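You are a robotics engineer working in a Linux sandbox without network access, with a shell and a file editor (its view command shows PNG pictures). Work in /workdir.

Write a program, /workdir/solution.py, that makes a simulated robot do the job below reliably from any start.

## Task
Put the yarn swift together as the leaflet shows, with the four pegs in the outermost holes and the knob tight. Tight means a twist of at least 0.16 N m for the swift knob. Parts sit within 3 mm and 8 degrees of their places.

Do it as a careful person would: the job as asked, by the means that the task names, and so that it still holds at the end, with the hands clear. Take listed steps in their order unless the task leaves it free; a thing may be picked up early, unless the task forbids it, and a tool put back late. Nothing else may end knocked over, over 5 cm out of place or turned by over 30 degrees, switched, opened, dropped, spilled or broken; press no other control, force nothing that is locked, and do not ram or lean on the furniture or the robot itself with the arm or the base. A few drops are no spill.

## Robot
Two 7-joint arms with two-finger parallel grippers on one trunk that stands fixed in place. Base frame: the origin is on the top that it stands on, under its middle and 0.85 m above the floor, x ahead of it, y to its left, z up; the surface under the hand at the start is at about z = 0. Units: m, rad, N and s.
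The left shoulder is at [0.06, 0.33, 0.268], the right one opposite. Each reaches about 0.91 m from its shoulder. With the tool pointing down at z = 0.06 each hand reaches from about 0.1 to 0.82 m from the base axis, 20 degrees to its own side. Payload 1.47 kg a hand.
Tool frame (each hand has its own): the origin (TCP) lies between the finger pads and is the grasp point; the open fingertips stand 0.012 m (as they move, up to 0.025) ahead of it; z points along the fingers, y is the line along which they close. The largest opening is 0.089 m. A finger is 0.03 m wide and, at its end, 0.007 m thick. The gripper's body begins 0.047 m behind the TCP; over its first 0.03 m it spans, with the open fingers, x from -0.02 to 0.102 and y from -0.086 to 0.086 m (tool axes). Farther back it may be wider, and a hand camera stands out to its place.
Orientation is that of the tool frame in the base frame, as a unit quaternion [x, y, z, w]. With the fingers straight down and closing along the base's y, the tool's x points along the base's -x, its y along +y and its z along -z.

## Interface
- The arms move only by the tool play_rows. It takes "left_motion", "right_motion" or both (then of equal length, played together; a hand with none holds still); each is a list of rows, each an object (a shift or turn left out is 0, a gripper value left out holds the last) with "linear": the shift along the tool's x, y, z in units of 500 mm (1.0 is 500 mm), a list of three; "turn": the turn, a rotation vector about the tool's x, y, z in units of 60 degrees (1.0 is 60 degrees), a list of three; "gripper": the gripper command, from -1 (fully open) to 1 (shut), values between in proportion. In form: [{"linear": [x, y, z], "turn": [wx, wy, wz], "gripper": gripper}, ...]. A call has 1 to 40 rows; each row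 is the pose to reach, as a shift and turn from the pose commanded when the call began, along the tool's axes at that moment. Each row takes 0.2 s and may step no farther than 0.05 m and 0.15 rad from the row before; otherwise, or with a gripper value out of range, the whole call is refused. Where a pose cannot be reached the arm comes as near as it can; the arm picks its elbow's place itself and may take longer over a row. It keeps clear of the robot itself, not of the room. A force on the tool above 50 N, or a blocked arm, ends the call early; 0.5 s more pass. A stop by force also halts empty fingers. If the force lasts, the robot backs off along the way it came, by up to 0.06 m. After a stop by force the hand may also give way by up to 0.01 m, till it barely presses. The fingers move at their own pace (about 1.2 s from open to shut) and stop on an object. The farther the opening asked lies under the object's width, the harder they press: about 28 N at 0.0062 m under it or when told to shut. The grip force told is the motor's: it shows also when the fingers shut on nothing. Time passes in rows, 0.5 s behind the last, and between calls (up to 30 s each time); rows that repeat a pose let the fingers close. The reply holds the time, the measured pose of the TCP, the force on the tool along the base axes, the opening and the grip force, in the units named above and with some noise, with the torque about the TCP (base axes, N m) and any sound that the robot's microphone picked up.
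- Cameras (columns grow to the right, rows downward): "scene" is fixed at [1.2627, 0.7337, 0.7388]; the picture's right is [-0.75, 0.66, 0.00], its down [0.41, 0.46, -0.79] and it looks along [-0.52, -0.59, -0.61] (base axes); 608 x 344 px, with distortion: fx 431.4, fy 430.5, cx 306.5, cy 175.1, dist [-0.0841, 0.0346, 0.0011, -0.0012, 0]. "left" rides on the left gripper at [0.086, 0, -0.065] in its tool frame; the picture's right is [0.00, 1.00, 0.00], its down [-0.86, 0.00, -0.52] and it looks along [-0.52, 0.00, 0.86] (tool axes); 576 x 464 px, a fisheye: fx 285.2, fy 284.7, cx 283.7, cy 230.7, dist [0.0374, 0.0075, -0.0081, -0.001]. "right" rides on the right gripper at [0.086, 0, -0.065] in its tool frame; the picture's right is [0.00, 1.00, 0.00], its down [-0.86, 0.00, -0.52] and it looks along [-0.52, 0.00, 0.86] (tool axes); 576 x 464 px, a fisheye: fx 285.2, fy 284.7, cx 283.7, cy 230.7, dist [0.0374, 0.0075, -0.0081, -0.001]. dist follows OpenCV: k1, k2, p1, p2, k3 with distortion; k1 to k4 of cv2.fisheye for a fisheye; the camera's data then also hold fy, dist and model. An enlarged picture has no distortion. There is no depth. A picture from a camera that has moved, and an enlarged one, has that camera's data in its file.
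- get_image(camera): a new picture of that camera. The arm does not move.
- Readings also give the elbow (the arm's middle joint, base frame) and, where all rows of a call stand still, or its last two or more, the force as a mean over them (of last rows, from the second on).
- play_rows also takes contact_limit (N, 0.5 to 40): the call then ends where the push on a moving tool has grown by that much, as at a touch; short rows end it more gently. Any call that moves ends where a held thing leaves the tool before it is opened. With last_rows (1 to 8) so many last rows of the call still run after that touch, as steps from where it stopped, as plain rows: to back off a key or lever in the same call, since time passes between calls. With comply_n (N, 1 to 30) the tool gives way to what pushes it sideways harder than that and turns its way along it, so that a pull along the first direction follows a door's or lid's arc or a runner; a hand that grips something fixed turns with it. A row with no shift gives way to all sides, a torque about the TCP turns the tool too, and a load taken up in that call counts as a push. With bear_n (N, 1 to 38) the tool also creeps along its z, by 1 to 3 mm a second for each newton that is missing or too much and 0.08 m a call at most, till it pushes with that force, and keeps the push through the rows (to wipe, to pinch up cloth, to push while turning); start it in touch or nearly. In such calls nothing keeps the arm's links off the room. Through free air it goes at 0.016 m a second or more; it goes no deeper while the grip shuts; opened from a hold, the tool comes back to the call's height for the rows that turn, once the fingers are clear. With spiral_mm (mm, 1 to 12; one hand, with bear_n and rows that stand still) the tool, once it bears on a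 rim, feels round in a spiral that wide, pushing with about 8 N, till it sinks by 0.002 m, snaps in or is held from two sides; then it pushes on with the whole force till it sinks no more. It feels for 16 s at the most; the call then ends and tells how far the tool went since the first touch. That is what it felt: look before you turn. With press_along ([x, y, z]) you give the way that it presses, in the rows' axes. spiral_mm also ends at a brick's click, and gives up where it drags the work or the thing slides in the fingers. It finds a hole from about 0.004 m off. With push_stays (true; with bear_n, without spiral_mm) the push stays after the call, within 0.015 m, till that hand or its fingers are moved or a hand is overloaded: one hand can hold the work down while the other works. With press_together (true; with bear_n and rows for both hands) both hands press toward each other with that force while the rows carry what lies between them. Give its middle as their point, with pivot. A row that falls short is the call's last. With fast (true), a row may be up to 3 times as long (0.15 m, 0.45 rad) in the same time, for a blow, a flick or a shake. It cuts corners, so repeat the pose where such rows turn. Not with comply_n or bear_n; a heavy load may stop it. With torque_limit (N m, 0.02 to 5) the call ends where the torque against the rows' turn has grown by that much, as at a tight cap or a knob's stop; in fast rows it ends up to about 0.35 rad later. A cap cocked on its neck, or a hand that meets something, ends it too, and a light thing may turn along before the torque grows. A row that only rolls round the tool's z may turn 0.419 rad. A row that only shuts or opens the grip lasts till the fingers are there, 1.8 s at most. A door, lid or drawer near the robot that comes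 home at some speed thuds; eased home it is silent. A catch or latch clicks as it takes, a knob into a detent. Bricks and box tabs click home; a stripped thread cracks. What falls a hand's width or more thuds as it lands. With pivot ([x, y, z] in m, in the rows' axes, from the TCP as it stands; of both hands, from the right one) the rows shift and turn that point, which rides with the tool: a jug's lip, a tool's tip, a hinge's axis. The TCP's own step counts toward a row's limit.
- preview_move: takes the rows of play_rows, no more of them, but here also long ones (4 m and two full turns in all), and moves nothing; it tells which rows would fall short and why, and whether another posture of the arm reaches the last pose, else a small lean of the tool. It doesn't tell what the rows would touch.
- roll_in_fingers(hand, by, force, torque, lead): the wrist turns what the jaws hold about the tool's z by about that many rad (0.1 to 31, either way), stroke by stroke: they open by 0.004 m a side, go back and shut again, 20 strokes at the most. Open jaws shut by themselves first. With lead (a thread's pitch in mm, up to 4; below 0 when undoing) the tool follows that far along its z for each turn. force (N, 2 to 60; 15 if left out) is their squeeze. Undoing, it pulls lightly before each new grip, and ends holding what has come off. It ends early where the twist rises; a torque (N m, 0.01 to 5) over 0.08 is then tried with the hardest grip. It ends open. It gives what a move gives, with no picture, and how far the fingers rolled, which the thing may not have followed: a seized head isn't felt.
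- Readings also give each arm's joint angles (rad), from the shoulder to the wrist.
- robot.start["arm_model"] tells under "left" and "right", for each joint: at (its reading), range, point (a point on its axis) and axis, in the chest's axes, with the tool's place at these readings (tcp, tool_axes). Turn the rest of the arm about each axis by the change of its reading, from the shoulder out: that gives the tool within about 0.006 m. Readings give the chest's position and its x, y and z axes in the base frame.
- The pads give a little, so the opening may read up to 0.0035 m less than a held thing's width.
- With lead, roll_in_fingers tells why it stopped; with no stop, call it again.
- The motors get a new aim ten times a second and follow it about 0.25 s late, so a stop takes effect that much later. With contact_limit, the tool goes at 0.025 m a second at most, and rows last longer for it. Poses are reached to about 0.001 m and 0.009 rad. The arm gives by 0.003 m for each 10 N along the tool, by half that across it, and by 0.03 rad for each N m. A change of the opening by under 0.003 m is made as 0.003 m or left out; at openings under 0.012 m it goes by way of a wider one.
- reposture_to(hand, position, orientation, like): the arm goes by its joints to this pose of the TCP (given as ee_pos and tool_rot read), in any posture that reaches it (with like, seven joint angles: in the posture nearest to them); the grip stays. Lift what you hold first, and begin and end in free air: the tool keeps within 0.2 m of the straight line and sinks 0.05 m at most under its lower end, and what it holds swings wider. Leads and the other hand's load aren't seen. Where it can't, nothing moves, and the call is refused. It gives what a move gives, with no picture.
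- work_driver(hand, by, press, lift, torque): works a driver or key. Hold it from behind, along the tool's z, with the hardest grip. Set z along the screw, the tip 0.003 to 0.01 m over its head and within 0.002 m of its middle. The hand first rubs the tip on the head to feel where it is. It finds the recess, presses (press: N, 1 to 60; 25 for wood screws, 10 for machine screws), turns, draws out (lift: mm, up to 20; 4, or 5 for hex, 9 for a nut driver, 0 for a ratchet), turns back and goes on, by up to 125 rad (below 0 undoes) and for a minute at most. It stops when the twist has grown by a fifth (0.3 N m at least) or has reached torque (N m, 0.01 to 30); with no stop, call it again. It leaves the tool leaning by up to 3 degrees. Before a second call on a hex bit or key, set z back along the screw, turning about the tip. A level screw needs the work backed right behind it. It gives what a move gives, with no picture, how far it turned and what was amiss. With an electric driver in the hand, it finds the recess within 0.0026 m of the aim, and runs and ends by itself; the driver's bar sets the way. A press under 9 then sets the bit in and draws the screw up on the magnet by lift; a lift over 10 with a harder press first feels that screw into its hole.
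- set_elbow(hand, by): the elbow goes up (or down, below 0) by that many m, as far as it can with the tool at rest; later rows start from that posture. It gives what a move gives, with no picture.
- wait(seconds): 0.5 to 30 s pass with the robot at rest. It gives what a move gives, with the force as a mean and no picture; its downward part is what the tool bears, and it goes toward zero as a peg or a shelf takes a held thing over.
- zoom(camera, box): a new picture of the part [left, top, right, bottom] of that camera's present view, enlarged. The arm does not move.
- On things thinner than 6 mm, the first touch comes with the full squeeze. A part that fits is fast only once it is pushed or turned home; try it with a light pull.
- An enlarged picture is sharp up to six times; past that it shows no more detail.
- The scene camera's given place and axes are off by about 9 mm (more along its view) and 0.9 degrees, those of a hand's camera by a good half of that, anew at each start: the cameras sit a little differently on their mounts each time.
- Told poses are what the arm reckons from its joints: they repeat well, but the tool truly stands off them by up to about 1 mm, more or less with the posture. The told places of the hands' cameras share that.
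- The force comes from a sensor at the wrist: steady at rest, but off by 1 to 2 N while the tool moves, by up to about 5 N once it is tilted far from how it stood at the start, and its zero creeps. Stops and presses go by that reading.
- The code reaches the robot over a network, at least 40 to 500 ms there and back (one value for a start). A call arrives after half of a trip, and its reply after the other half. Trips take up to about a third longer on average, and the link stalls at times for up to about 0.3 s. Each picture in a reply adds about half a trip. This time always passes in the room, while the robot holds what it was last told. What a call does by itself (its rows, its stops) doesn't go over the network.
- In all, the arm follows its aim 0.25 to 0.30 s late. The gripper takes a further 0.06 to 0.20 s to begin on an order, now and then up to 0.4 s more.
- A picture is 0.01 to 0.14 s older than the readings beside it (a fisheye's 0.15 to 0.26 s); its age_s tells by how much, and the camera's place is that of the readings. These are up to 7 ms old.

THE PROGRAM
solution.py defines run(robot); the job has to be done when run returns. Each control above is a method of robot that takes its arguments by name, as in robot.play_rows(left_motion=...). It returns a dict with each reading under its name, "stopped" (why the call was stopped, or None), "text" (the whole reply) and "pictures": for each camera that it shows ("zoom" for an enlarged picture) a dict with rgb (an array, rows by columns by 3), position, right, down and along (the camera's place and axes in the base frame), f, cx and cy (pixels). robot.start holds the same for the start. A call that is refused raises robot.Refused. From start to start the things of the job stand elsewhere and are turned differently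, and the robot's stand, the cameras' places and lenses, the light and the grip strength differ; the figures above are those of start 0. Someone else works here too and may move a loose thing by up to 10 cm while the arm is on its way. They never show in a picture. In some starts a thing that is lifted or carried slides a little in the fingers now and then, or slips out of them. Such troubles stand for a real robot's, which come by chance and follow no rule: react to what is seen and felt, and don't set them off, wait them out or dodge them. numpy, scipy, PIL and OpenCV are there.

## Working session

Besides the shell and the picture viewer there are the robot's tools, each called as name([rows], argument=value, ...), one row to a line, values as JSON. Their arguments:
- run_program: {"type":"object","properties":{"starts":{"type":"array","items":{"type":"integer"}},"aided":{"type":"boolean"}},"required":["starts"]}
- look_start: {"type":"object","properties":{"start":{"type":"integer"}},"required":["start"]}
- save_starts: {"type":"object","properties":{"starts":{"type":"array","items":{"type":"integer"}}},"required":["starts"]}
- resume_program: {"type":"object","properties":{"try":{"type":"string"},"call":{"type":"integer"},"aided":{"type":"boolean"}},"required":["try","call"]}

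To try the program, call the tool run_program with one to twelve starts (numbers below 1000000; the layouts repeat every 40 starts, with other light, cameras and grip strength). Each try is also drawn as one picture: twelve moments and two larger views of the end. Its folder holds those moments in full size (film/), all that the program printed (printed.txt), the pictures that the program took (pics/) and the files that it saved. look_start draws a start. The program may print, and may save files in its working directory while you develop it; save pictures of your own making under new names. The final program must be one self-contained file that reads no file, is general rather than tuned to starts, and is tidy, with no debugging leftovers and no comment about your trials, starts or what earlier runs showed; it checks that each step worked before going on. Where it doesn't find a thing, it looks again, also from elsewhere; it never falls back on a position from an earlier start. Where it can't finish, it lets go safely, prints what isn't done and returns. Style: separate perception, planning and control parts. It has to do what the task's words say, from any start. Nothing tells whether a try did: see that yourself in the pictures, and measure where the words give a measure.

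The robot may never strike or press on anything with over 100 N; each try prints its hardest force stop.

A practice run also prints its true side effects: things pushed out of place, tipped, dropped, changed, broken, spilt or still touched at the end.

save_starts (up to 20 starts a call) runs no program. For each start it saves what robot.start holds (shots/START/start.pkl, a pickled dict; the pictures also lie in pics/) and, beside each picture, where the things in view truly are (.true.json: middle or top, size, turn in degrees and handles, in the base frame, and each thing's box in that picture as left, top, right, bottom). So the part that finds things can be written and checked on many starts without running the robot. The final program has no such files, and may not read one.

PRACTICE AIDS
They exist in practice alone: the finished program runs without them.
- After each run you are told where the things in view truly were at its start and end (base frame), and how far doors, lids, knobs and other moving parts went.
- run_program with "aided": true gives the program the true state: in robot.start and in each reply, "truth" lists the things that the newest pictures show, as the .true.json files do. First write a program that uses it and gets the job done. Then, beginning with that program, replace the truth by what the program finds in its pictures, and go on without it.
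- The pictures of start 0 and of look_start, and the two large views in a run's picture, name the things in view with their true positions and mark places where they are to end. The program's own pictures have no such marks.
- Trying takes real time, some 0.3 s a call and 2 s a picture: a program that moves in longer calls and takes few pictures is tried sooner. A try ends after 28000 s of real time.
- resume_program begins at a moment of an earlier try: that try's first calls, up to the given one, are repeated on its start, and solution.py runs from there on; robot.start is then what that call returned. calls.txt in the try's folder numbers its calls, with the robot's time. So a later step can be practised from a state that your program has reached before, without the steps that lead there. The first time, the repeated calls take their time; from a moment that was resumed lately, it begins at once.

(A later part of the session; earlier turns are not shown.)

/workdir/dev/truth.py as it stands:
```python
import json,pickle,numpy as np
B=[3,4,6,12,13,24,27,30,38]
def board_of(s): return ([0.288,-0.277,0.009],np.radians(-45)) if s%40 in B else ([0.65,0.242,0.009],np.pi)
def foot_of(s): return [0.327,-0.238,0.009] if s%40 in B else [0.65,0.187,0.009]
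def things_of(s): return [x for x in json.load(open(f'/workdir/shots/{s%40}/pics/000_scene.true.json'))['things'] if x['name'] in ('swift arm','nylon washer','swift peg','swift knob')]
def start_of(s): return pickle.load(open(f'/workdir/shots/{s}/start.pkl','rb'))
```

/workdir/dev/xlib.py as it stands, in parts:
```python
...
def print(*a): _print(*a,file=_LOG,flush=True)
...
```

```bash
cd /workdir && cat src/f_*.py
```

```text
# ======================================================================================
# Control: one hand
# ======================================================================================

class Trouble(Exception):
    """A step did not go as planned; the job looks again and tries anew."""


class Slipped(Exception):
    """The part has left the fingers."""


class Impossible(Exception):
    """The job cannot be finished."""


class Link:
    """The robot, with its newest readings."""

    def __init__(self, robot):
        self.robot, self.readings = robot, robot.start

    def call(self, name, **arguments):
        reply = getattr(self.robot, name)(**arguments)
        if 'left_ee_pos' in reply:
            self.readings = reply
        return reply


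class Hand:
    def __init__(self, link, side):
        self.link, self.side = link, side
        self.lens = View(link.robot.start['pictures'][side])
        self.mount = inverse(self.tool) @ self.lens.pose
        self.calibrated = False
        self.thing, self.hold = None, None  # what the fingers hold, and its pose in the tool frame
        self.source = None                  # that thing's pose before, how far it was lifted, and in which posture

    def reading(self, name):
        return np.array(self.link.readings[f'{self.side}_{name}'], float)

    @property
    def tool(self):
        return pose(self.reading('ee_pos'), Rotation.from_quat(self.reading('tool_rot')).as_matrix())

    @property
    def joints(self):
        return self.reading('joint angles')

    @property
    def opening(self):
        return float(np.clip(self.reading('width'), 0, FULL_OPENING))

    def spheres(self):
        """Spheres that cover the hand and its load, in the tool frame."""
        load = [part_spheres(self.thing.kind, self.hold)] if self.thing else []
        return np.concatenate([hand_spheres(self.opening), *load])

    def near(self, thing):
        """The corners of the thing that lie near the fingers."""
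        return thing.hull()[length(thing.hull() - origin(self.tool)) < 0.125]

    def act(self, name, **arguments):
        """Makes a call that moves this hand and tells why it was stopped, if it was."""
        try:
            reply = self.link.call(name, **arguments)
        except self.link.robot.Refused as refusal:
            raise Trouble(f'{name} was refused: {refusal}') from None
        if self.thing:
            self.thing.pose = self.tool @ self.hold
            if self.opening < self.thing.kind.width - 0.007 or 'left the tool' in (reply['stopped'] or ''):
                self.thing = None
                raise Slipped('the part slipped out of the fingers')
        return reply['stopped']

    def play(self, targets, **options):
        """Goes through these tool poses, a row for each."""
        rows = [{'linear': (origin(T) / 0.5).tolist(), 'turn': (rotation_vector(T) / np.radians(60)).tolist()}
                for T in inverse(self.tool) @ np.array(targets)]
        return self.act('play_rows', **{f'{self.side}_motion': rows}, **options)

    def slide(self, target, step=0.03, **options):
        """Goes straight to the tool pose, by at most that step in each row."""
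        change = inverse(self.tool) @ target
        count = np.clip(np.ceil(max(length(origin(change)) / step, length(rotation_vector(change)) / 0.11)), 1, 40)
        return self.play(between(self.tool, target, int(count) + 1)[1:], **options)

    def move(self, target, step=0.03):
        """Slides through free air."""
        stopped = self.slide(target, step)
        if not stopped and length(origin(self.tool) - origin(target)) > 0.003:
            stopped = self.slide(target, step)
        if stopped or length(origin(self.tool) - origin(target)) > 0.006:
            raise Trouble(f'the hand did not get there: {stopped}')

    def swing(self, target, posture):
        """Goes by the joints to the tool pose, in that posture."""
        stopped = self.act('reposture_to', hand=self.side, position=origin(target).tolist(), like=posture.tolist(),
                           orientation=Rotation.from_matrix(axes(target)).as_quat().tolist())
        if stopped:
            raise Trouble(f'the arm did not get there: {stopped}')

    def line_up(self, target, point=np.zeros(3), tolerance=0.0003):
        """Brings a point of the tool frame to its place in the target pose.

        The joints stick a little, but alike on like moves; so each try comes down from above and makes up for the last miss.
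        """
        self.move(target)
        for _ in range(4):
            miss = origin(target @ pose(point)) - origin(self.tool @ pose(point))
            if length(level(miss)) < tolerance:
                break
            self.play([shifted(self.tool, miss + height * Z) for height in (0.004, 0.008, 0.008, 0.004, 0.0)])

    def grip(self, opening):
        command = float(np.clip(1 - 2 * opening / FULL_OPENING, -1, 1))
        self.act('play_rows', **{f'{self.side}_motion': [{'gripper': command}]})

    def release(self):
        kind, self.thing = self.thing.kind, None
        self.grip(release_opening(kind))

    def draw_back(self):
        self.move(backed_off(self.tool, RETREAT), 0.01)
        self.rest()

    def roll(self, angle, torque):
        """Turns the knob between the fingers along its thread, and tells why that stopped."""
        lead = float(np.copysign(THREAD_LEAD, angle))
        return self.act('roll_in_fingers', hand=self.side, by=angle, force=15, torque=torque, lead=lead)

    def rest(self):
        """Lets the arm settle and tells the force on the tool."""
        self.act('wait', seconds=0.5)
        return self.reading('contact_force')

    def view(self, points=None):
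        """A picture from where the hand stands, with the fingers still in it; enlarged round the points if there are any."""
        if points is None:
            picture = self.link.call('get_image', camera=self.side)['pictures'][self.side]
            return View(picture, self.tool @ self.mount)
        self.lens.pose = self.tool @ self.mount
        size = np.array(self.lens.clear.shape[::-1])
        pixels = np.clip(self.lens.project(points), 0, size)
        half = np.clip(np.ptp(pixels, axis=0).max() / 2 + 12, 48, 180)
        centre = np.clip((pixels.min(0) + pixels.max(0)) / 2, half, size - half)
        box = [int(value) for value in (*(centre - half), *(centre + half))]
        picture = self.link.call('zoom', camera=self.side, box=box)['pictures']['zoom']
        return View(picture, self.tool @ self.mount)

    def look(self, points=None):
        """A view with the gripper masked."""
        return self.view(points).hide([place(self.tool, hull) for hull in gripper_hulls(self.opening)])

    def calibrate(self):
        """Finds how the camera sits on its mount, by the open fingers."""
        fingers = np.split(place(self.tool, OPEN_FINGERS.edges[:, 0]), 2)
        mount = find_mount([self.view(points) for points in fingers], self.tool)
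        if mount is not None:
            self.mount, self.calibrated = mount, True


# ======================================================================================
# Control: getting about and looking
# ======================================================================================

class Crew:
    """Both hands at the table: takes them from place to place and keeps the scene up to date by their cameras."""

    def __init__(self, robot):
        self.link = Link(robot)
        self.hands = {side: Hand(self.link, side) for side in SIDES}
        self.scene = Scene(pose(BOARD_SIZE[2] * Z))
        self.planner = Planner(robot.start, self.scene)
        self.working = None

    def joints(self):
        return {side: hand.joints for side, hand in self.hands.items()}

    def holder(self, thing):
        return next((hand for hand in self.hands.values() if hand.thing is thing), None)

    def bias(self):
        """The cost of using each hand; changing hands takes time."""
        return {side: 3.0 * (self.working not in (None, side)) for side in SIDES}

    def travel(self, reach, busy=True):
        """Takes a hand to a tool pose; if it is busy with the job, the other arm first gets out of its way."""
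        if reach is None:
            raise Trouble('there is no way to get there')
        hand, other = self.hands[reach.side], self.hands[SIDES[reach.side == 'left']]
        spheres = hand.spheres()
        route = self.planner.route(hand.tool, hand.joints, reach, spheres, [hand.thing])
        if route.cost > 25 and hand.thing:
            step = self.planner.sidestep(hand.side, hand.tool, hand.joints, spheres, [hand.thing])
            if step:
                hand.move(step.tool, 0.01)
                route = self.planner.route(hand.tool, hand.joints, reach, spheres, [hand.thing])
        if busy:
            self.working = hand.side
            if self.planner.arm_gap(hand.side, route.postures, spheres, other.joints[None])[0] < 0.09:
                self.travel(self.planner.parking(other.side, other.joints, route.postures, spheres), False)
        try:
            if route.over:
                if length(origin(route.rise) - origin(hand.tool)) > 0.002:
                    hand.move(route.rise)
                hand.swing(route.over.tool, route.over.posture)
            if not route.over or route.over.tool is not reach.tool:
                hand.move(reach.tool)
        except Trouble:
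            self.planner.shunned[hand.side].append(reach.posture)
            raise
        return hand

    def go_and_see(self, target, distance, avoid=(), subject=None, sides=SIDES):
        """Takes the handiest camera to that distance over the target, and returns its hand."""
        options = [self.planner.viewpoint(target, distance, hand.side, hand.joints, hand.mount, avoid, subject)
                   for hand in self.hands.values() if hand.side in sides and not hand.thing]
        bias = self.bias()
        hand = self.travel(min(filter(None, options), key=lambda reach: reach.cost + bias[reach.side], default=None))
        if hand.opening < FULL_OPENING - 0.002:
            hand.grip(FULL_OPENING)
        hand.rest()
        if not hand.calibrated:
            hand.calibrate()
        return hand

    def watch(self, hand, thing, points=None):
        """An enlarged view of the thing, or of these points of it, with all masked that may hide it."""
        return self.scene.mask(hand.look(thing.hull() if points is None else points), thing)

    def measure(self, hand, thing, spread, points=None):
        """Fits a thing that has moved by about the spread, in its own axes, and keeps the pose if it is good."""
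        view = self.watch(hand, thing, points)
        found = fit([view], shape_at(thing.kind, thing.pose), thing.pose, spread, axes(thing.pose))
        if found.good:
            thing.pose = found.pose
        return found

    def measure_hold(self, hand):
        thing = hand.thing
        found = fit_held(thing.kind, hand.look(hand.near(thing)), thing.pose)
        if found.good:
            thing.pose, hand.hold = found.pose, inverse(hand.tool) @ found.pose

    def measure_cross(self, hand, arm):
        """Finds how an arm on the spindle has turned, and with it the rest of the cross; False if it is not seen."""
        cross = self.scene.cross()
        found = fit_turned(self.scene.mask(hand.look(), arm, [thing for thing in cross if thing.kind in ARMS]), arm)
        if found.support > FAIR_SUPPORT:
            change = found.pose @ inverse(arm.pose)
            for thing in cross:
                thing.pose = change @ thing.pose
        return found.support > FAIR_SUPPORT

    def check_swift(self):
        """Looks anew from above at where the foot stands, and at how the cross has turned on it."""
        foot, = self.scene.of(FOOT)
        before = origin(foot.pose)
        hand = self.go_and_see(before, 0.34)
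        if self.measure(hand, foot, [0.003, 0.003, 0.0007, 0, 0, 0]).support < FAIR_SUPPORT:
            hand = self.search(foot)
        for thing in self.scene.fitted:
            thing.pose = shifted(thing.pose, level(origin(foot.pose) - before))
        if self.scene.cross():
            self.measure_cross(hand, self.scene.cross()[0])

    def spot(self, hand, overview, kind, rough):
        """Yields the things of this kind that the scene does not have yet: guessed in the overview, proved enlarged."""
        for guess in rough:
            if self.scene.is_taken(guess):
                continue
            thing = Thing(kind, guess)
            around = origin(guess) + (thing.hull() - origin(guess)) * (1.8 if kind in (WASHER, KNOB) else 1.15)
            view = self.scene.mask(copy.deepcopy(overview) if kind in ARMS else hand.look(around), thing)
            found = settle_pose(kind, [view], guess, 0.008 if kind is PEG else 0.005)
            thing.pose = found.pose
            if found.support > SURE_SUPPORT and shown_share(view, thing) > 0.5 and not self.scene.is_taken(thing.pose):
                yield thing

    def find_the_board(self):
        """Sets the board's rough pose from the first pictures, or else from looks round the table."""
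        views = [View(self.link.robot.start['pictures']['scene'])] + [hand.look() for hand in self.hands.values()]
        for angle in np.radians([0, -40, 40, -75, 75]):
            board = find_board(views)
            if board is not None:
                self.scene.board = board
                return
            with contextlib.suppress(Trouble):
                views.append(self.go_and_see(0.5 * heading(angle), 0.5).look())
        raise Impossible('the board with the kit was not found')

    def stations(self, near):
        """Points over the board and then round it to look down on, those near the given point first."""
        over, around = (place(self.scene.board, lattice(along, across, [0.0]))
                        for along, across in (([0.0, -0.2, 0.2], [0.0]), ([0.0, -0.33, 0.33], [-0.17, 0.17])))
        return [point for group in (over, around) for point in group[np.argsort(length(group - near))]]

    def tour(self, stations, distance):
        """Yields a hand and its view from over each station that one can reach."""
        eyes = []
        for station in stations:
            try:
                hand = self.go_and_see(station, distance, eyes)
            except Trouble:
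                continue
            eyes.append(origin(hand.tool @ hand.mount))
            yield hand, hand.look()

    def survey(self):
        """Finds the whole kit."""
        self.find_the_board()
        scene, notches = self.scene, {}
        wanted = {FOOT: 1, PEG: 4, LOWER_ARM: 2, WASHER: 2, KNOB: 1}
        scene.racks = [unseen_room(scene.board)]
        for hand, overview in self.tour(self.stations(origin(scene.board)), 0.34):
            if not scene.things:
                scene.board = fit_board(overview, scene.board)
            for kind in wanted:
                scene.racks = racks_under(scene.of(PEG), scene.board)
                rough = guesses(kind, [overview], scene) if wanted[kind] else []
                for thing in itertools.islice(self.spot(hand, overview, kind, rough), wanted[kind]):
                    if kind in ARMS:
                        notches[thing] = notch_evidence([hand.look(place(thing.pose, ring(0.03, 0.0)))], thing.pose)
                    scene.things.append(thing)
                    wanted[kind] -= 1
            if not any(wanted.values()):
                min(notches, key=notches.get).kind = UPPER_ARM
                return
            scene.racks = [unseen_room(scene.board)]
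        raise Impossible('not found: ' + ', '.join(kind.name for kind in wanted if wanted[kind]))

    def search(self, thing):
        """Finds a thing that is not where it was, from over its last place first; returns the hand that sees it."""
        last = level(origin(thing.pose))
        self.scene.things.remove(thing)
        for hand, overview in self.tour([last, *self.stations(last)], 0.32):
            rough = guesses(thing.kind, [overview], self.scene)
            if thing.kind is PEG:
                rough += lying_peg_guesses([overview], self.scene)
            for found in self.spot(hand, overview, thing.kind, rough):
                thing.pose = found.pose
                self.scene.things.append(thing)
                return hand
        raise Impossible(f'the {thing.kind.name} was lost')
```

```bash
cd /workdir && cat src/g_*.py; cat dev/hook.py; cat dev/lg.sh
```

```text
# ======================================================================================
# Control: taking, fitting and tightening
# ======================================================================================

TIGHT = 0.25                # N m; well over the 0.16 that is asked for
ATTEMPTS = 8


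class Fitter:
    """The single steps of the job, each with its checks."""

    def __init__(self, crew):
        self.crew, self.scene, self.planner = crew, crew.scene, crew.planner

    def hover(self, thing, choose):
        """Takes an open hand to just short of the grasp that choose() gives; returns it and the grasp as seen there."""
        kind, searched = thing.kind, False
        for _ in range(5):
            reach = choose()
            if reach is None:
                raise Trouble(f'no hand can get at the {kind.name}')
            if not self.crew.hands[reach.side].calibrated:
                self.crew.go_and_see(origin(thing.pose), 0.3, sides=[reach.side])
            hand = self.crew.travel(Reach(reach.side, backed_off(reach.tool, HOVER), reach.posture))
            hand.grip(approach_opening(kind))
            hand.rest()
            before, found = thing.pose, settle_pose(kind, [self.crew.watch(hand, thing)], thing.pose, 0.003)
            if found.good:
                thing.pose = found.pose
            elif not searched or found.support < 0.3 and not found.hidden:
                self.crew.search(thing)
                searched = True
                continue
            grasp = following(reach.tool, kind, before, thing.pose)
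            change = inverse(reach.tool) @ grasp
            if length(origin(change)) < 0.005 and length(rotation_vector(change)) < 0.08:
                return hand, self.planner.clear_of_ground(thing, grasp[None])[0]
        raise Trouble(f'the {kind.name} was not seen well enough to take it')

    def approach(self, thing, choose):
        """Brings open fingers round the thing and returns that hand."""
        kind, doubted = thing.kind, np.full(3, np.inf)
        for _ in range(3):
            hand, grasp = self.hover(thing, choose)
            hand.line_up(backed_off(grasp, 0.055 if kind is PEG else 0.035), tolerance=0.0006)
            hand.slide(grasp, 0.002, contact_limit=6)
            if length(origin(hand.tool) - origin(grasp)) > 0.003:
                self.planner.shunned[hand.side].append(hand.joints)
            else:
                spread = [0.001, 0.001, 0.001, 0.01, 0.01, min(kind.turn_doubt, 0.05)]
                found = self.crew.measure(hand, thing, spread, hand.near(thing))
                if found.good or found.hidden or length(origin(thing.pose) - doubted) < 0.002:
                    return hand
                doubted = origin(thing.pose)
            hand.move(backed_off(grasp, HOVER))
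        raise Trouble(f'the fingers did not get round the {kind.name}')

    def take(self, thing, seat):
        """Picks the thing up so that it can be brought to its seat, and returns the hand that holds it."""
        hand = self.approach(thing, lambda: self.planner.pick(thing, seat, self.crew.joints(), self.crew.bias()))
        hand.grip(0.0)
        if abs(hand.opening - thing.kind.width) > 0.003:
            hand.grip(approach_opening(thing.kind))
            hand.move(backed_off(hand.tool, HOVER))
            raise Trouble(f'the fingers did not close on the {thing.kind.name}')
        lift = LIFT + self.scene.threaded(thing)
        hand.thing, hand.hold = thing, pinched(inverse(hand.tool) @ thing.pose)
        hand.source = hand.tool @ hand.hold, lift, hand.joints
        hand.move(shifted(hand.tool, lift * Z), 0.01)
        hand.rest()
        self.crew.measure_hold(hand)
        return hand

    def sight(self, hand, seat, side_first):
        """Measures the hold and the seat from one place over it; returns the tool pose that seats the part, or None."""
        thing, kind = hand.thing, hand.thing.kind
        reach = self.planner.put(thing, seat, hand.side, hand.joints, hand.hold)
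        if reach is None:
            raise Trouble(f'the {kind.name} cannot be brought to its place as it is held')
        aside = side_first * (0.07 if kind in ARMS else 0.024 if kind is PEG else 0.0) * axis(reach.tool, 1)
        offsets = np.array([(seat.depth + rise) * Z + way * aside for rise in (0.014, 0.035) for way in (1, -1)])
        self.crew.travel(self.planner.beside(reach, shifted(reach.tool, offsets), hand.spheres(), [thing]))
        hand.rest()
        self.crew.measure_hold(hand)
        return seating_tool(kind, seat, hand.hold, hand.tool) if self.measure_seat(hand, seat) else None

    def measure_seat(self, hand, seat):
        """Brings the place of the seat up to date; False if it is not there."""
        crew, base = self.crew, seat.base
        if base.kind is FOOT:
            found = crew.measure(hand, base, [0.002, 0.002, 0.001, 0, 0, 0])
            there = found.support > FAIR_SUPPORT or found.hidden
            return there and (not seat.across or crew.measure_cross(hand, seat.across))
        if base.kind in ARMS:
            if not crew.measure_cross(hand, base):
                return False
            end = corners([0.13, -0.025, 0.01], [0.21, 0.025, 0.01]) * [np.sign(seat.offset[0]), 1, 1]
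            crew.measure(hand, base, [0.001, 0.001, 0.001, 0.002, 0.005, 0.005], place(base.pose, end))
        return True

    def lower(self, hand, height, limit):
        """Goes down till the tool is at that height or bears on something, and tells how far short it is."""
        step, before = limit / 6000, np.inf
        while height + 0.001 < hand.tool[2, 3] < before - 0.0007:
            before = hand.tool[2, 3]
            hand.slide(shifted(hand.tool, -min(before - height, 40 * step) * Z), step, contact_limit=limit)
        return hand.tool[2, 3] - height

    def feel_in(self, hand, seat, seated, rings):
        """Lowers the held part to its seat, trying round each place where it catches; True once it can be let go."""
        kind = hand.thing.kind
        tip = origin(hand.hold @ pose(-kind.height / 2 * Z))
        hand.move(at_height(seated, hand.tool[2, 3]))
        caught, tries = seat.depth, [seated, *round_about(seated, rings)]
        while tries:
            trial = tries.pop(0)
            hand.line_up(shifted(trial, (caught + 0.004) * Z), tip)
            hand.rest()
            short = self.lower(hand, trial[2, 3] + seat.short, 3.0 if kind is PEG else 7.0) + seat.short
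            if short < seat.short + seat.slack:
                return True
            if short < caught - 0.006:
                caught, tries = short, round_about(trial, [(0.0008, 6)])
                if seat.across:
                    tries += turned_about(trial, origin(seat.pose), [0.02, -0.02, 0.045, -0.045])
            hand.move(at_height(hand.tool, trial[2, 3] + caught + 0.004), 0.005)
        hand.move(at_height(hand.tool, seated[2, 3] + seat.depth + 0.008), 0.005)
        return False

    def put(self, hand, seat):
        """Sets the held part on its seat, lets go and draws back."""
        thing = hand.thing
        for side_first, rings in ((1, [(0.0016, 2)]), (-1, [(0.0016, 6)]), (1, [(0.0016, 6), (0.003, 10)])):
            seated = self.sight(hand, seat, side_first)
            if seated is not None and self.feel_in(hand, seat, seated, rings):
                hand.release()
                thing.pose = pose(origin(seat.pose), axes(seated @ hand.hold))
                hand.draw_back()
                return
        raise Trouble(f'the {thing.kind.name} did not go in')

    def put_back(self, hand):
        """Sets the held part down where it was taken, or else on what lies under it."""
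        source, lift, posture = hand.source
        tool = source @ inverse(hand.hold)
        with contextlib.suppress(Trouble):
            self.crew.travel(Reach(hand.side, shifted(tool, lift * Z), posture))
            hand.line_up(shifted(tool, lift * Z))
        self.lower(hand, tool[2, 3], 5.0)
        hand.release()
        hand.draw_back()

    def find_on_seat(self, hand, thing, seat):
        """Looks for the thing on and over its seat, and keeps its pose if it is there."""
        hull = thing.hull()
        found = fit_seated(self.crew.watch(hand, thing, np.concatenate([hull, hull + seat.depth * Z])), thing, seat.depth)
        if found.good:
            thing.pose = found.pose
        return found.good

    def take_stock(self, thing, seat):
        """Finds a loose thing anew after a step has failed."""
        if length(level(origin(thing.pose) - origin(seat.pose))) < 0.02:
            thing.pose = seat.pose
            if self.find_on_seat(self.crew.go_and_see(origin(thing.pose), 0.2, subject=thing), thing, seat):
                return
        self.crew.search(thing)

    def install(self, thing, seat):
        """Brings the thing to its seat, starting over where a step fails."""
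        for attempt in range(ATTEMPTS):
            try:
                hand = self.crew.holder(thing)
                if hand and attempt % 2 == 0:
                    self.put_back(hand)
                    self.crew.check_swift()
                elif attempt and not hand:
                    self.take_stock(thing, seat)
                    if seat.bears(thing):
                        return
                hand = self.crew.holder(thing) or self.take(thing, seat)
                self.put(hand, seat)
                if self.find_on_seat(hand, thing, seat) and seat.bears(thing):
                    return
            except (Trouble, Slipped) as trouble:
                print(f'Trying again: {trouble}.')
        raise Impossible(f'the {thing.kind.name} could not be put in its place')

    def screw_down(self, knob):
        """Turns the knob till the twist is reached; True if it then sits on the washer, else it is eased off again."""
        foot, = self.scene.of(FOOT)
        home = foot.pose[2, 3] + CROSS_BOTTOM + ARM_HEIGHT + WASHER_HEIGHT + KNOB_HEIGHT / 2
        hand = self.approach(knob, lambda: self.planner.screwing_grasp(knob, self.crew.joints(), self.crew.bias()))
        hold, tight = inverse(hand.tool) @ knob.pose, False
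        for _ in range(6):
            tight = 'torque asked' in (hand.roll(31, TIGHT) or '')
            hand.rest()
            knob.pose = pose(origin(hand.tool @ hold))
            self.crew.measure(hand, knob, [0.0015, 0.0015, 0.0015, 0, 0, 0.2])
            if tight:
                break
            hand.move(pose(origin(knob.pose), spin(Z, bearing(axis(hand.tool, 1)) - np.pi / 2)) @ inverse(holds(KNOB)[0]))
        down = knob.pose[2, 3] < home + 0.004
        if tight and not down:
            hand.roll(-7, 2 * TIGHT)
            hand.grip(approach_opening(KNOB))
        hand.draw_back()
        return tight and down

    def tighten(self, knob):
        for _ in range(3):
            try:
                if self.screw_down(knob):
                    return
            except Trouble as trouble:
                print(f'Trying again: {trouble}.')
        raise Impossible('the knob did not get tight')


# ======================================================================================
# The job
# ======================================================================================

class Job:
    def __init__(self, robot):
        self.crew = Crew(robot)
        self.fitter = Fitter(self.crew)
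        self.scene, self.planner = self.crew.scene, self.crew.planner
        self.left_to_do = ['lower washer', 'lower arm', 'upper arm', 'upper washer', 'knob'] + 4 * ['peg']

    def step(self, thing, seat):
        self.fitter.install(thing, seat)
        self.scene.fitted.append(thing)
        if thing.kind is KNOB:
            self.fitter.tighten(thing)
        self.left_to_do.pop(0)

    def clear_the_way(self, foot, angle, things):
        """Moves those of the things to a free place that the cross would cover."""
        for thing in things:
            loose = [other for other in self.scene.things if other.kind not in ARMS]
            ahead = self.planner.supposing(loose + laid_cross(foot, angle))
            costs = [planner.best_grasps(thing, self.crew.joints(), self.crew.bias(), 1)[1].min(initial=np.inf)
                     for planner in (ahead, self.planner)]
            if costs[0] > costs[1] + 6:
                side = self.crew.working
                seat = spare_seat(ahead, thing, side, self.crew.hands[side].joints, self.scene.of(*ARMS))
                if seat:
                    self.fitter.install(thing, seat)

    def fit_pegs(self, arms):
        """Fills the far holes first, so that no peg stands in the arm's way to the next one."""
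        shoulder = self.planner.arms[self.crew.working].shoulder
        pegs, seats = (sorted(group, key=lambda item: -length(origin(item.pose) - shoulder))
                       for group in (self.scene.of(PEG), peg_seats(arms)))
        while pegs:
            joints, bias = self.crew.joints(), self.crew.bias()
            doable = ((peg, seat) for seat in seats for peg in pegs if self.planner.pick(peg, seat, joints, bias))
            peg, seat = next(doable, (pegs[0], seats[0]))
            self.step(peg, seat)
            pegs.remove(peg)
            seats.remove(seat)

    def do(self):
        crew, scene = self.crew, self.scene
        for hand in crew.hands.values():
            hand.calibrate()
        crew.survey()
        (foot,), (knob,), (lower,), (upper,) = (scene.of(kind) for kind in (FOOT, KNOB, *ARMS))
        first, second = sorted(scene.of(WASHER), key=lambda washer: length(origin(washer.pose) - origin(foot.pose)))
        self.step(first, spindle_seat(foot, WASHER, HUB_TOP))
        later = [second, knob, *scene.of(PEG)]
        angle = cross_angle(self.planner, foot, [lower, upper], later, crew.joints(), crew.bias())
        self.clear_the_way(foot, angle, [second, knob])
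        self.step(lower, lower_arm_seat(foot, angle))
        self.step(upper, upper_arm_seat(foot, lower))
        self.step(second, spindle_seat(foot, WASHER, CROSS_BOTTOM + ARM_HEIGHT))
        self.step(knob, knob_seat(foot))
        with contextlib.suppress(Trouble):
            crew.check_swift()
        self.fit_pegs([lower, upper])

    def withdraw(self):
        """Leaves the hands empty and clear of the work."""
        for hand in self.crew.hands.values():
            with contextlib.suppress(Trouble, Slipped):
                if hand.thing:
                    self.fitter.put_back(hand)
            with contextlib.suppress(Trouble, Slipped):
                if hand.tool[2, 3] < 0.24:
                    hand.slide(self.planner.raised(hand.side, hand.tool, hand.joints, 0.26)[0])


def run(robot):
    job = Job(robot)
    try:
        job.do()
    except (Impossible, Trouble) as reason:
        print(f'Stopped, since {reason}. Not done: {", ".join(job.left_to_do)}.')
    job.withdraw()
import pickle, time as _time, traceback, functools
np.set_printoptions(precision=2, suppress=True, linewidth=220)
_LOG = open('log.txt', 'w'); _S = dict(t=0, pic=0, truth=None, depth=0, rec=[], fits=[], t0=_time.time())
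def log(*a): print('%5.0f' % _S['t'] + ' ' * (1 + _S['depth']), *a, file=_LOG, flush=True)
def _d(T): return '(%.1f %.1f %.1f)' % tuple(origin(T) * 1000) + ' yaw %.1f tilt %.1f' % (np.degrees(bearing(axis(T, 0))), np.degrees(angle_between(axis(T, 2), Z)))
def _t(T): return '(%.0f %.0f %.0f)' % tuple(origin(T) * 1000) + ' yaw %.0f lean %.0f' % (np.degrees(bearing(axis(T, 1))) - 90, np.degrees(np.arcsin(axis(T, 0)[2])))
_call = Link.call
def call(self, name, **a):
    _t0 = _time.time()
    try: r = _call(self, name, **a)
    except Exception as e: log('REFUSED', name, e); raise
    _S['t'] = r.get('time', _S['t']); _u = _S.setdefault('use', {}).setdefault(name, [0, 0]); _u[0] += 1; _u[1] += _time.time() - _t0
    if r.get('truth'): _S['truth'] = r['truth']
    if r.get('pictures'): _S['pic'] += 1
    if name in ('play_rows', 'reposture_to', 'roll_in_fingers'):
        h = a.get('hand') or [k for k in a if k.endswith('_motion')][0][:-7]
        extra = ' | '.join(x for x in r['text'].split('\n') if not x.startswith(('left', 'right', 'time', 'chest', 'hardest', 'stops so', 'stopped')))
        if r['stopped'] or extra or 'contact_limit' in a or name != 'play_rows':
            dq = ' dq %.2f' % np.abs(np.array(a['like']) - r[h + '_joint angles']).max() if 'like' in a else ''
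            log(' .', name[:4], h[0], r[h + '_ee_pos'], 'F', r[h + '_contact_force'], 'w', r[h + '_width'], dq, (r['stopped'] or '')[:60], extra[:200])
    return r
Link.call = call
_view = Hand.view
def view(self, points=None):
    v = _view(self, points); v.index = _S['pic']; v.tool = self.tool; v.opening = self.opening; return v
Hand.view = view
_NAMES = {id(k.shape): k.name for k in (FOOT, WASHER, KNOB, PEG, *ARMS)}; _NAMES.update({id(STANDING_PEG): 'speg', id(FELT): 'felt', id(OPEN_FINGERS): 'fingers'})
_TRUE = {'foot': 'swift foot', 'washer': 'nylon washer', 'knob': 'swift knob', 'peg': 'swift peg', 'speg': 'swift peg', LOWER_ARM.name: 'swift arm', UPPER_ARM.name: 'swift arm'}
def _err(name, T):
    t = _S['truth']; t = t['things'] if isinstance(t, dict) else t or []
    c = [np.array(x['centre']) - (0.049 * Z if name == 'foot' else 0) for x in t if x['name'] == _TRUE.get(name)]
    return 'err %s' % (min((origin(T) - p for p in c), key=length) * 1000).round(1) if c else ''
_fit = fit
def fit(views, shape, guess, spread, along=AXES, search=True):
    r = _fit(views, shape, guess, spread, along, search); name = _NAMES.get(id(shape), 'other')
    if name != 'other':
        log(' f%d p%s' % (len(_S['fits']), getattr(views[0], 'index', '?')), name[-10:], 'sup %.2f' % r.support + ' HIDDEN' * r.hidden, _d(r.pose), 'd', ((origin(r.pose) - origin(guess)) * 1000).round(1), _err(name, r.pose))
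        _S['fits'].append(dict(name=name, guess=guess, spread=spread, along=along, pose=r.pose, support=r.support, views=[
            dict(index=getattr(v, 'index', 0), pose=v.pose, focal=v.focal, centre=v.centre, model=v.model, dist=v.dist, tool=getattr(v, 'tool', None), opening=getattr(v, 'opening', None),
                 clear=cv2.imencode('.png', v.clear.astype('u1'))[1]) for v in views]))
    return r
def _wrap(cls, name, before=None, after=None):
    f = getattr(cls, name)
    @functools.wraps(f)
    def g(self, *a, **k):
        if before: log(name, before(self, *a, **k))
        _S['depth'] += 1
        try: r = f(self, *a, **k)
        except Exception as e: _S['depth'] -= 1; log(name, '!!', type(e).__name__, e); raise
        _S['depth'] -= 1
        if after: log(name, '->', after(self, r, *a, **k))
        return r
    setattr(cls, name, g)
_R = lambda r: r and '%s %s cost %.1f q %s' % (r.side[0], _t(r.tool), r.cost, r.posture)
_wrap(Fitter, 'install', lambda s, t, seat: '=== %s %s' % (t.kind.name, _d(t.pose)))
_wrap(Fitter, 'tighten', lambda s, t: '===')
_wrap(Crew, 'search', lambda s, t: t.kind.name, lambda s, r, t: _d(t.pose))
_wrap(Planner, 'pick', None, lambda s, r, *a: _R(r))
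_wrap(Planner, 'put', None, lambda s, r, *a: _R(r))
_wrap(Planner, 'parking', None, lambda s, r, *a: _R(r))
_wrap(Planner, 'route', None, lambda s, r, tool, q, goal, *a: 'cost %.1f %s to %s' % (r.cost, 'z %.2f/%.2f' % (r.rise[2, 3], r.over.tool[2, 3]) if r.over else 'straight', _t(goal.tool)))
_wrap(Crew, 'measure_hold', None, lambda s, r, h: 'hold %s pitch %.1f' % (origin(h.hold) * 1000, np.degrees(np.arcsin(axis(h.hold, 2)[0]))))
_wrap(Hand, 'line_up', None, lambda s, r, target, point=np.zeros(3), **k: (origin(s.tool @ pose(point)) - origin(target @ pose(point))) * 1000)
_wrap(Fitter, 'lower', None, lambda s, r, *a: 'short %.1f' % (r * 1000))
_wrap(Fitter, 'find_on_seat', None, lambda s, r, h, t, seat: '%s %s %s' % (r, seat.bears(t), (origin(t.pose) - origin(seat.pose)) * 1000))
_wrap(Fitter, 'put_back', lambda s, h: '')
_wrap(Crew, 'check_swift', lambda s: '')
_wrap(Crew, 'survey', None, lambda s, r: '; '.join(t.kind.name[-6:] + _d(t.pose) for t in s.scene.things))
_wrap(Planner, 'sidestep', None, lambda s, r, *a: _R(r))
_wrap(Fitter, 'hover'); _wrap(Fitter, 'take'); _wrap(Fitter, 'put')
_run = run
def run(robot):
    try: _run(robot)
    except Exception: log(traceback.format_exc()); print(traceback.format_exc()[-600:])
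    finally:
        pickle.dump(_S['fits'], open('fits.pkl', 'wb')); log('END real %.0f s, %d pictures' % (_time.time() - _S['t0'], _S['pic']), {k: (v[0], round(v[1])) for k, v in _S['use'].items()}, 'cpu %.0f' % _time.process_time())
# usage: lg.sh [run-glob] ; prints the log of the newest matching run
d=$(ls -d /workdir/runs/*${1} | tail -1); echo $d; cut -c1-${W:-170} $d/log.txt
```

```bash
cd /workdir && ls runs | tail -12; W=150 sh dev/lg.sh 018_start25 | grep -v '^ *[0-9]* *f[0-9]' | grep -E 'install|pick|!!|survey|END|search' | cut -c1-420 | head -40; cat runs/*018_start25/printed.txt | head
```

```text
015_start17
015_start20
015_start5
016_start0
017_start0
017_start3
018_start0
018_start2
018_start25
018_start28
018_start4
018_start8
    8  survey -> foot(650.1 186.7 9.3) yaw 0.0 tilt 0.0; peg(495.1 186.5 71.2) yaw 0.0 tilt 0.0; peg(805.4 186.5 70.9) yaw 0.0 tilt 0.0; peg(424.7 186
    8  install === washer (744.3 189.5 13.7) yaw 0.0 tilt 0.0
    8     pick -> l (742 188 36) yaw -150 lean 8 cost 5.9 q [-0.03  0.86  0.43  1.22 -0.49  1.06  1.  ]
   60  install === knob (559.1 216.5 23.2) yaw -2.7 tilt 5.8
   60     pick -> l (561 224 43) yaw -90 lean -24 cost 9.0 q [-0.73  0.5   0.81  1.97  0.09  0.9   1.55]
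   81     pick -> None
   81    hover !! Trouble no hand can get at the knob
   81   take !! Trouble no hand can get at the knob
   81   search knob
   88   search -> (557.5 216.7 21.6) yaw 2.8 tilt 3.3
   88     pick -> None
   88    hover !! Trouble no hand can get at the knob
   88   take !! Trouble no hand can get at the knob
   88   search knob
  104   search -> (359.0 108.8 16.8) yaw -1.6 tilt 38.1
  104     pick -> l (359 101 36) yaw -91 lean -2 cost 4.0 q [ 2.07 -0.76 -1.41  2.5  -0.91  1.    2.87]
  152     pick -> l (397 268 36) yaw 68 lean -1 cost 2.5 q [ 1.46 -0.69 -1.27  2.6  -0.83  0.98 -1.14]
  187  install === arm with the notch up (750.2 281.8 19.3) yaw -0.2 tilt 0.0
  187     pick -> l (750 282 35) yaw -180 lean 0 cost 5.6 q [-0.18  1.    0.49  0.97 -0.43  1.26  0.24]
  230  install === arm with the notch down (550.4 340.3 19.0) yaw -0.1 tilt 0.0
  230     pick -> l (550 340 44) yaw -180 lean 0 cost 5.0 q [-0.89  0.35  0.92  2.11 -0.37  0.85  0.24]
  270  install === washer (557.0 216.7 13.5) yaw 0.0 tilt 0.0
  270     pick -> None
  270    hover !! Trouble no hand can get at the washer
  270   take !! Trouble no hand can get at the washer
  270   search washer
  277   search -> (555.9 217.3 13.6) yaw 0.0 tilt 0.0
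  277     pick -> None
  277    hover !! Trouble no hand can get at the washer
  277   take !! Trouble no hand can get at the washer
  277   search washer
  281   search -> (556.1 217.4 13.6) yaw 0.0 tilt 0.0
  281     pick -> None
  281    hover !! Trouble no hand can get at the washer
  281   take !! Trouble no hand can get at the washer
  281   search washer
  286   search -> (556.2 217.4 13.6) yaw 0.0 tilt 0.0
  286     pick -> None
  286    hover !! Trouble no hand can get at the washer
  286   take !! Trouble no hand can get at the washer
Trying again: no hand can get at the knob.
Trying again: no hand can get at the knob.
Trying again: no hand can get at the washer.
Trying again: no hand can get at the washer.
Trying again: no hand can get at the washer.
Trying again: no hand can get at the washer.
Trying again: no hand can get at the washer.
Trying again: no hand can get at the washer.
Trying again: no hand can get at the washer.
Trying again: no hand can get at the washer.
```

```bash
cd /workdir && cat dev/lib.py dev/scene_truth.py; cat /tmp/t7.py; cat dev/ed.py; cat dev/show.py
```

```text
import glob as _g
for _f in sorted(_g.glob('/workdir/src/*.py')): exec(compile(open(_f).read(),_f,'exec'))
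exec('\n'.join(open('/workdir/dev/dims.py').read().split('\n')[1:])); exec(open('/workdir/dev/truth.py').read())
import time
exec(open('/workdir/dev/lib.py').read())
def truth_scene(s):
    p,yaw=board_of(s); sc=Scene(pose(p,spin(Z,yaw))); sc.things.append(Thing(FOOT,pose(foot_of(s))))
    for x in things_of(s):
        k={'nylon washer':WASHER,'swift peg':PEG,'swift knob':KNOB}.get(x['name']) or (LOWER_ARM if x['tilt']<90 else UPPER_ARM)
        c=np.array(x['centre']); R=spin(Z,np.radians(x['yaw']))
        if 5<x['tilt']<90:
            g=unit(np.array([sc.off_board(c+.001*v)-sc.off_board(c) for v in AXES])); R=spin(np.cross(Z,g),np.radians(x['tilt']))
        if k is PEG: c[2]=.0705
        if k is KNOB and x['tilt']<5: c[2]=sc.ground_height(c)+.0115
        sc.things.append(Thing(k,pose(c,R)))
    sc.racks=racks_under([t for t in sc.things if t.kind is PEG],sc.board); return sc
exec(open('/workdir/dev/scene_truth.py').read())
import sys
for s in map(int,sys.argv[1:]):
    st=start_of(s); sc=truth_scene(s); P=Planner(st,sc); J={h:np.array(st[h+'_joint angles']) for h in SIDES}; bias={'left':0,'right':3} if s not in B else {'left':3,'right':0}
    foot=sc.things[0]; of=lambda k:[t for t in sc.things if t.kind is k]; arms=of(LOWER_ARM)+of(UPPER_ARM); W=sorted(of(WASHER),key=lambda t:length(origin(t.pose)-origin(foot.pose)))
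    t0=time.time(); a=cross_angle(P,foot,arms,W[1:]+of(KNOB)+of(PEG),J,bias); print(s,'angle',np.degrees(a),time.time()-t0)
    def do(t,g):
        t0=time.time(); r=P.pick(t,g,J,bias)
        if r is None: print(t.kind.name,origin(t.pose),'NONE'); t.pose=g.pose; return
        hold=inverse(r.tool)@t.pose; p=P.put(t,g,r.side,r.posture,hold)
        d=lambda T:'yaw %4.0f tilt %3.0f'%(np.degrees(bearing(-axis(T,0))),np.degrees(np.arcsin(axis(T,0)[2])))
        print('%-8s'%t.kind.name[-8:],origin(t.pose)[:2],r.side,'%.1f'%r.cost,d(r.tool),r.posture,'->',p and (d(p.tool),'%.1f'%p.cost),'%.1fs'%(time.time()-t0)); t.pose=g.pose
    do(W[0],spindle_seat(foot,WASHER,HUB_TOP)); do(arms[0],lower_arm_seat(foot,a)); do(arms[1],upper_arm_seat(foot,arms[0]))
    do(W[1],spindle_seat(foot,WASHER,.075)); do(of(KNOB)[0],spindle_seat(foot,KNOB,SPINDLE_TOP-KNOB_SEAT))
    G=peg_seats(arms); S=P.arms['left'].shoulder
    for t,g in zip(sorted(of(PEG),key=lambda t:length(origin(t.pose)-S)),sorted(G,key=lambda g:length(origin(g.pose)-S))): do(t,g)
def edit(p,*pairs):
    p='/workdir/'+p; s=open(p).read()
    for a,b in pairs:
        assert s.count(a)==1,(p,a,s.count(a)); s=s.replace(a,b)
    open(p,'w').write(s)
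def swap(p,start,end,new):
    p='/workdir/'+p; s=open(p).read(); assert s.count(start)==1,(start,s.count(start)); a=s.index(start); b=s.index(end,a+1) if end else len(s)
    open(p,'w').write(s[:a]+new+s[b:])
# usage: show.py run-glob f1 f2 ... : draws those fits on their pictures -> m1.png
exec(open('/workdir/dev/lib.py').read())
import sys,glob
SH={k.name:k.shape for k in (FOOT,WASHER,KNOB,PEG,*ARMS)}; SH.update(speg=STANDING_PEG,felt=FELT,fingers=OPEN_FINGERS)
def load_run(g):
    d=sorted(glob.glob('/workdir/runs/*'+g))[-1]; return d,pickle.load(open(d+'/fits.pkl','rb'))
def view_of(d,v):
    fs=[f for f in sorted(glob.glob(d+'/pics/*.png')) if not f.split('/')[-1].startswith('000')]
    p=load_pic(fs[v['index']-1][:-4]); w=View(p); w.pose=v['pose']; w.clear=cv2.imdecode(v['clear'],0).astype('f4'); w.tool=v['tool']; w.opening=v['opening']; return w
def paint(w,shape,T,label,size=400,crop=True):
    import copy as _c; w2=_c.copy(w); w2.rgb=w.rgb.copy(); im0=w2.rgb
    S=3; im=cv2.resize((w.rgb*(0.55+0.45*w.clear[...,None])).astype('u1'),None,fx=S,fy=S,interpolation=cv2.INTER_CUBIC)
    p,n=outline(w,shape,T)[:2]
    if len(p):
        s=w.project(place(T,p)); g,t=find_edges(w,shape,s,n,3)
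        for a,gi,ti in zip(s,g,t): cv2.circle(im,tuple(((a+.5)*S-.5).round().astype(int)),4,(0,255,0) if abs(gi)<1.3 and ti>.4 else (255,0,0),-1)
    im=cv2.resize(im,(size,size),interpolation=cv2.INTER_AREA); cv2.putText(im,label,(3,14),0,.5,(255,0,255),1); return im
if __name__=='__main__':
    d,F=load_run(sys.argv[1]); ids=list(map(int,sys.argv[2:]))
    sheet([paint(view_of(d,F[i]['views'][0]),SH[F[i]['name']],F[i]['pose'],'f%d %.2f'%(i,F[i]['support']),int(1400/min(4,max(len(ids),2)))) for i in ids],min(4,len(ids)))
```

```bash
cd /workdir && W=900 sh dev/lg.sh 018_start25 | grep -E 'survey' ; W=130 sh dev/lg.sh 018_start25 | sed -n 1,60p | grep -E 'knob|washer' | head -40; cat dev/truth.py; python3 - <<'E'
exec(open('/workdir/dev/lib.py').read())
for x in things_of(25): print(x)
E
```

```text
    8  survey -> foot(650.1 186.7 9.3) yaw 0.0 tilt 0.0; peg(495.1 186.5 71.2) yaw 0.0 tilt 0.0; peg(805.4 186.5 70.9) yaw 0.0 tilt 0.0; peg(424.7 186.5 70.7) yaw 0.0 tilt 0.0; peg(875.9 186.6 70.3) yaw 0.0 tilt 0.0; h down(550.4 340.3 19.0) yaw -0.1 tilt 0.0; tch up(750.2 281.8 19.3) yaw -0.2 tilt 0.0; washer(557.0 216.7 13.5) yaw 0.0 tilt 0.0; washer(744.3 189.5 13.7) yaw 0.0 tilt 0.0; knob(559.1 216.5 23.2) yaw -2.7 tilt 5.8
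    8    f16 p18 washer sup 1.00 (557.0 216.7 13.5) yaw 0.0 tilt 0.0 d [-3.3 -1.1 -0.5] err [-0.  -0.3 -0.5]
    8    f17 p19 washer sup 0.97 (744.3 189.5 13.7) yaw 0.0 tilt 0.0 d [-0.9  2.2 -0.3] err [ 0.3 -0.5 -0.3]
    8    f18 p20 knob sup 0.07 (354.9 182.5 20.4) yaw -0.7 tilt 0.0 d [ 4.7  4.  -0.1] err [-4.1 74.5  4.4]
    8    f19 p20 knob sup 0.08 (354.9 183.1 20.5) yaw -0.3 tilt 31.2 d [0.  0.6 0.1] err [-4.1 75.1  4.5]
    8    f20 p20 knob sup 0.10 (354.5 183.0 20.8) yaw 2.2 tilt 28.1 d [-0.4  0.5  0.3] err [-4.5 75.   4.8]
    8    f21 p20 knob sup 0.08 (355.2 182.8 20.2) yaw -5.0 tilt 32.0 d [ 0.3  0.3 -0.2] err [-3.8 74.8  4.2]
    8    f22 p20 knob sup 0.08 (354.1 182.3 20.8) yaw 3.8 tilt 24.4 d [-0.8 -0.2  0.4] err [-4.9 74.3  4.8]
    8    f23 p20 knob sup 0.09 (355.8 183.0 20.2) yaw -3.0 tilt 33.5 d [ 0.9  0.5 -0.2] err [-3.2 75.   4.2]
    8    f24 p21 knob sup 0.23 (857.5 179.5 42.5) yaw -2.6 tilt 0.0 d [ 2.3 -2.5  0. ] err [498.5  71.5  26.5]
    8    f25 p21 knob sup 0.78 HIDDEN (854.8 182.8 43.2) yaw 12.6 tilt 58.4 d [-2.7  3.4  0.7] err [495.8  74.8  27.2]
    8    f26 p21 knob sup 0.32 (855.3 182.1 41.6) yaw 1.7 tilt 41.9 d [-2.2  2.6 -1. ] err [496.3  74.1  25.6]
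    8    f27 p21 knob sup 0.23 (857.6 179.5 42.4) yaw -3.9 tilt 35.4 d [ 0.1 -0.  -0.1] err [498.6  71.5  26.4]
    8    f28 p21 knob sup 0.23 (856.9 179.7 42.2) yaw 6.9 tilt 33.5 d [-0.5  0.2 -0.3] err [497.9  71.7  26.2]
    8    f29 p21 knob sup 0.52 (852.3 182.6 39.5) yaw 0.4 tilt 54.5 d [-5.2  3.2 -3. ] err [493.3  74.6  23.5]
    8    f30 p22 knob sup 0.41 (561.1 216.5 29.8) yaw 1.8 tilt 0.0 d [ 0.8 -1.3 -0.2] err [202.1 108.5  13.8]
    8    f31 p22 knob sup 0.68 (558.6 217.2 22.3) yaw -1.1 tilt 39.2 d [-2.5  0.6 -7.5] err [199.6 109.2   6.3]
    8    f32 p22 knob sup 0.81 (558.7 216.7 24.6) yaw -0.9 tilt 14.0 d [-2.5  0.1 -5.2] err [199.7 108.7   8.6]
    8    f33 p22 knob sup 0.60 (559.7 217.1 27.0) yaw -1.8 tilt 27.9 d [-1.4  0.5 -2.8] err [200.7 109.1  11. ]
    8    f34 p22 knob sup 0.86 (559.1 216.5 23.2) yaw -2.7 tilt 5.8 d [-2.  -0.1 -6.6] err [200.1 108.5   7.2]
    8    f35 p22 knob sup 0.86 (559.0 216.5 22.7) yaw 0.5 tilt 5.6 d [-2.1 -0.  -7. ] err [200.  108.5   6.7]
    8  install === washer (744.3 189.5 13.7) yaw 0.0 tilt 0.0
   19      f36 p23 washer sup 1.00 (743.6 189.3 14.0) yaw 0.0 tilt 0.0 d [-0.7 -0.2  0.3] err [-0.4 -0.7  0. ]
   24     f37 p24 washer sup 0.98 (743.6 189.5 14.0) yaw -0.0 tilt 0.3 d [ 0.   0.2 -0.1] err [-0.4 -0.5 -0. ]
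   28      f38 p25 washer sup 0.94 (743.6 189.4 44.0) yaw -150.1 tilt 0.2 d [-0.1 -0.2  0. ] err [-0.4 -0.6  0. ]
   34      f39 p26 washer sup 0.82 (650.1 186.3 127.0) yaw 180.0 tilt 0.9 d [-0.2 -0.2 -0.7] err [-0.9 -0.7  0. ]
import json,pickle,numpy as np
B=[3,4,6,12,13,24,27,30,38]
def board_of(s): return ([0.288,-0.277,0.009],np.radians(-45)) if s%40 in B else ([0.65,0.242,0.009],np.pi)
def foot_of(s): return [0.327,-0.238,0.009] if s%40 in B else [0.65,0.187,0.009]
def things_of(s): return [x for x in json.load(open(f'/workdir/shots/{s%40}/pics/000_scene.true.json'))['things'] if x['name'] in ('swift arm','nylon washer','swift peg','swift knob')]
def start_of(s): return pickle.load(open(f'/workdir/shots/{s}/start.pkl','rb'))
{'name': 'swift arm', 'centre': [0.75, 0.282, 0.019], 'size': [0.4, 0.03, 0.02], 'yaw': 180.0, 'tilt': 0, 'foot_top_z': [0.009, 0.029], 'box': [299, 184, 407, 306]}
{'name': 'swift arm', 'centre': [0.55, 0.34, 0.019], 'size': [0.4, 0.03, 0.02], 'yaw': 180.0, 'tilt': 180, 'foot_top_z': [0.009, 0.029], 'box': [373, 152, 461, 257]}
{'name': 'nylon washer', 'centre': [0.744, 0.19, 0.014], 'size': [0.034, 0.034, 0.01], 'yaw': -89.0, 'tilt': 0, 'foot_top_z': [0.009, 0.019], 'box': [321, 212, 335, 226]}
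{'name': 'nylon washer', 'centre': [0.557, 0.217, 0.014], 'size': [0.034, 0.034, 0.01], 'yaw': -1.0, 'tilt': 0, 'foot_top_z': [0.009, 0.019], 'box': [372, 175, 385, 186]}
{'name': 'swift peg', 'centre': [0.875, 0.187, 0.071], 'size': [0.017, 0.017, 0.113], 'yaw': 180.0, 'tilt': 0, 'foot_top_z': [0.014, 0.127], 'box': [287, 222, 296, 252]}
{'name': 'swift peg', 'centre': [0.805, 0.187, 0.071], 'size': [0.017, 0.017, 0.113], 'yaw': 180.0, 'tilt': 0, 'foot_top_z': [0.014, 0.127], 'box': [308, 201, 316, 233]}
{'name': 'swift peg', 'centre': [0.495, 0.187, 0.071], 'size': [0.017, 0.017, 0.113], 'yaw': 180.0, 'tilt': 0, 'foot_top_z': [0.014, 0.127], 'box': [378, 130, 390, 161]}
{'name': 'swift peg', 'centre': [0.425, 0.187, 0.071], 'size': [0.017, 0.017, 0.113], 'yaw': 180.0, 'tilt': 0, 'foot_top_z': [0.014, 0.127], 'box': [392, 118, 403, 147]}
{'name': 'swift knob', 'centre': [0.359, 0.108, 0.016], 'size': [0.034, 0.034, 0.023], 'yaw': 105.0, 'tilt': 43, 'foot_top_z': [-0.006, 0.038], 'box': [377, 122, 389, 131]}
```

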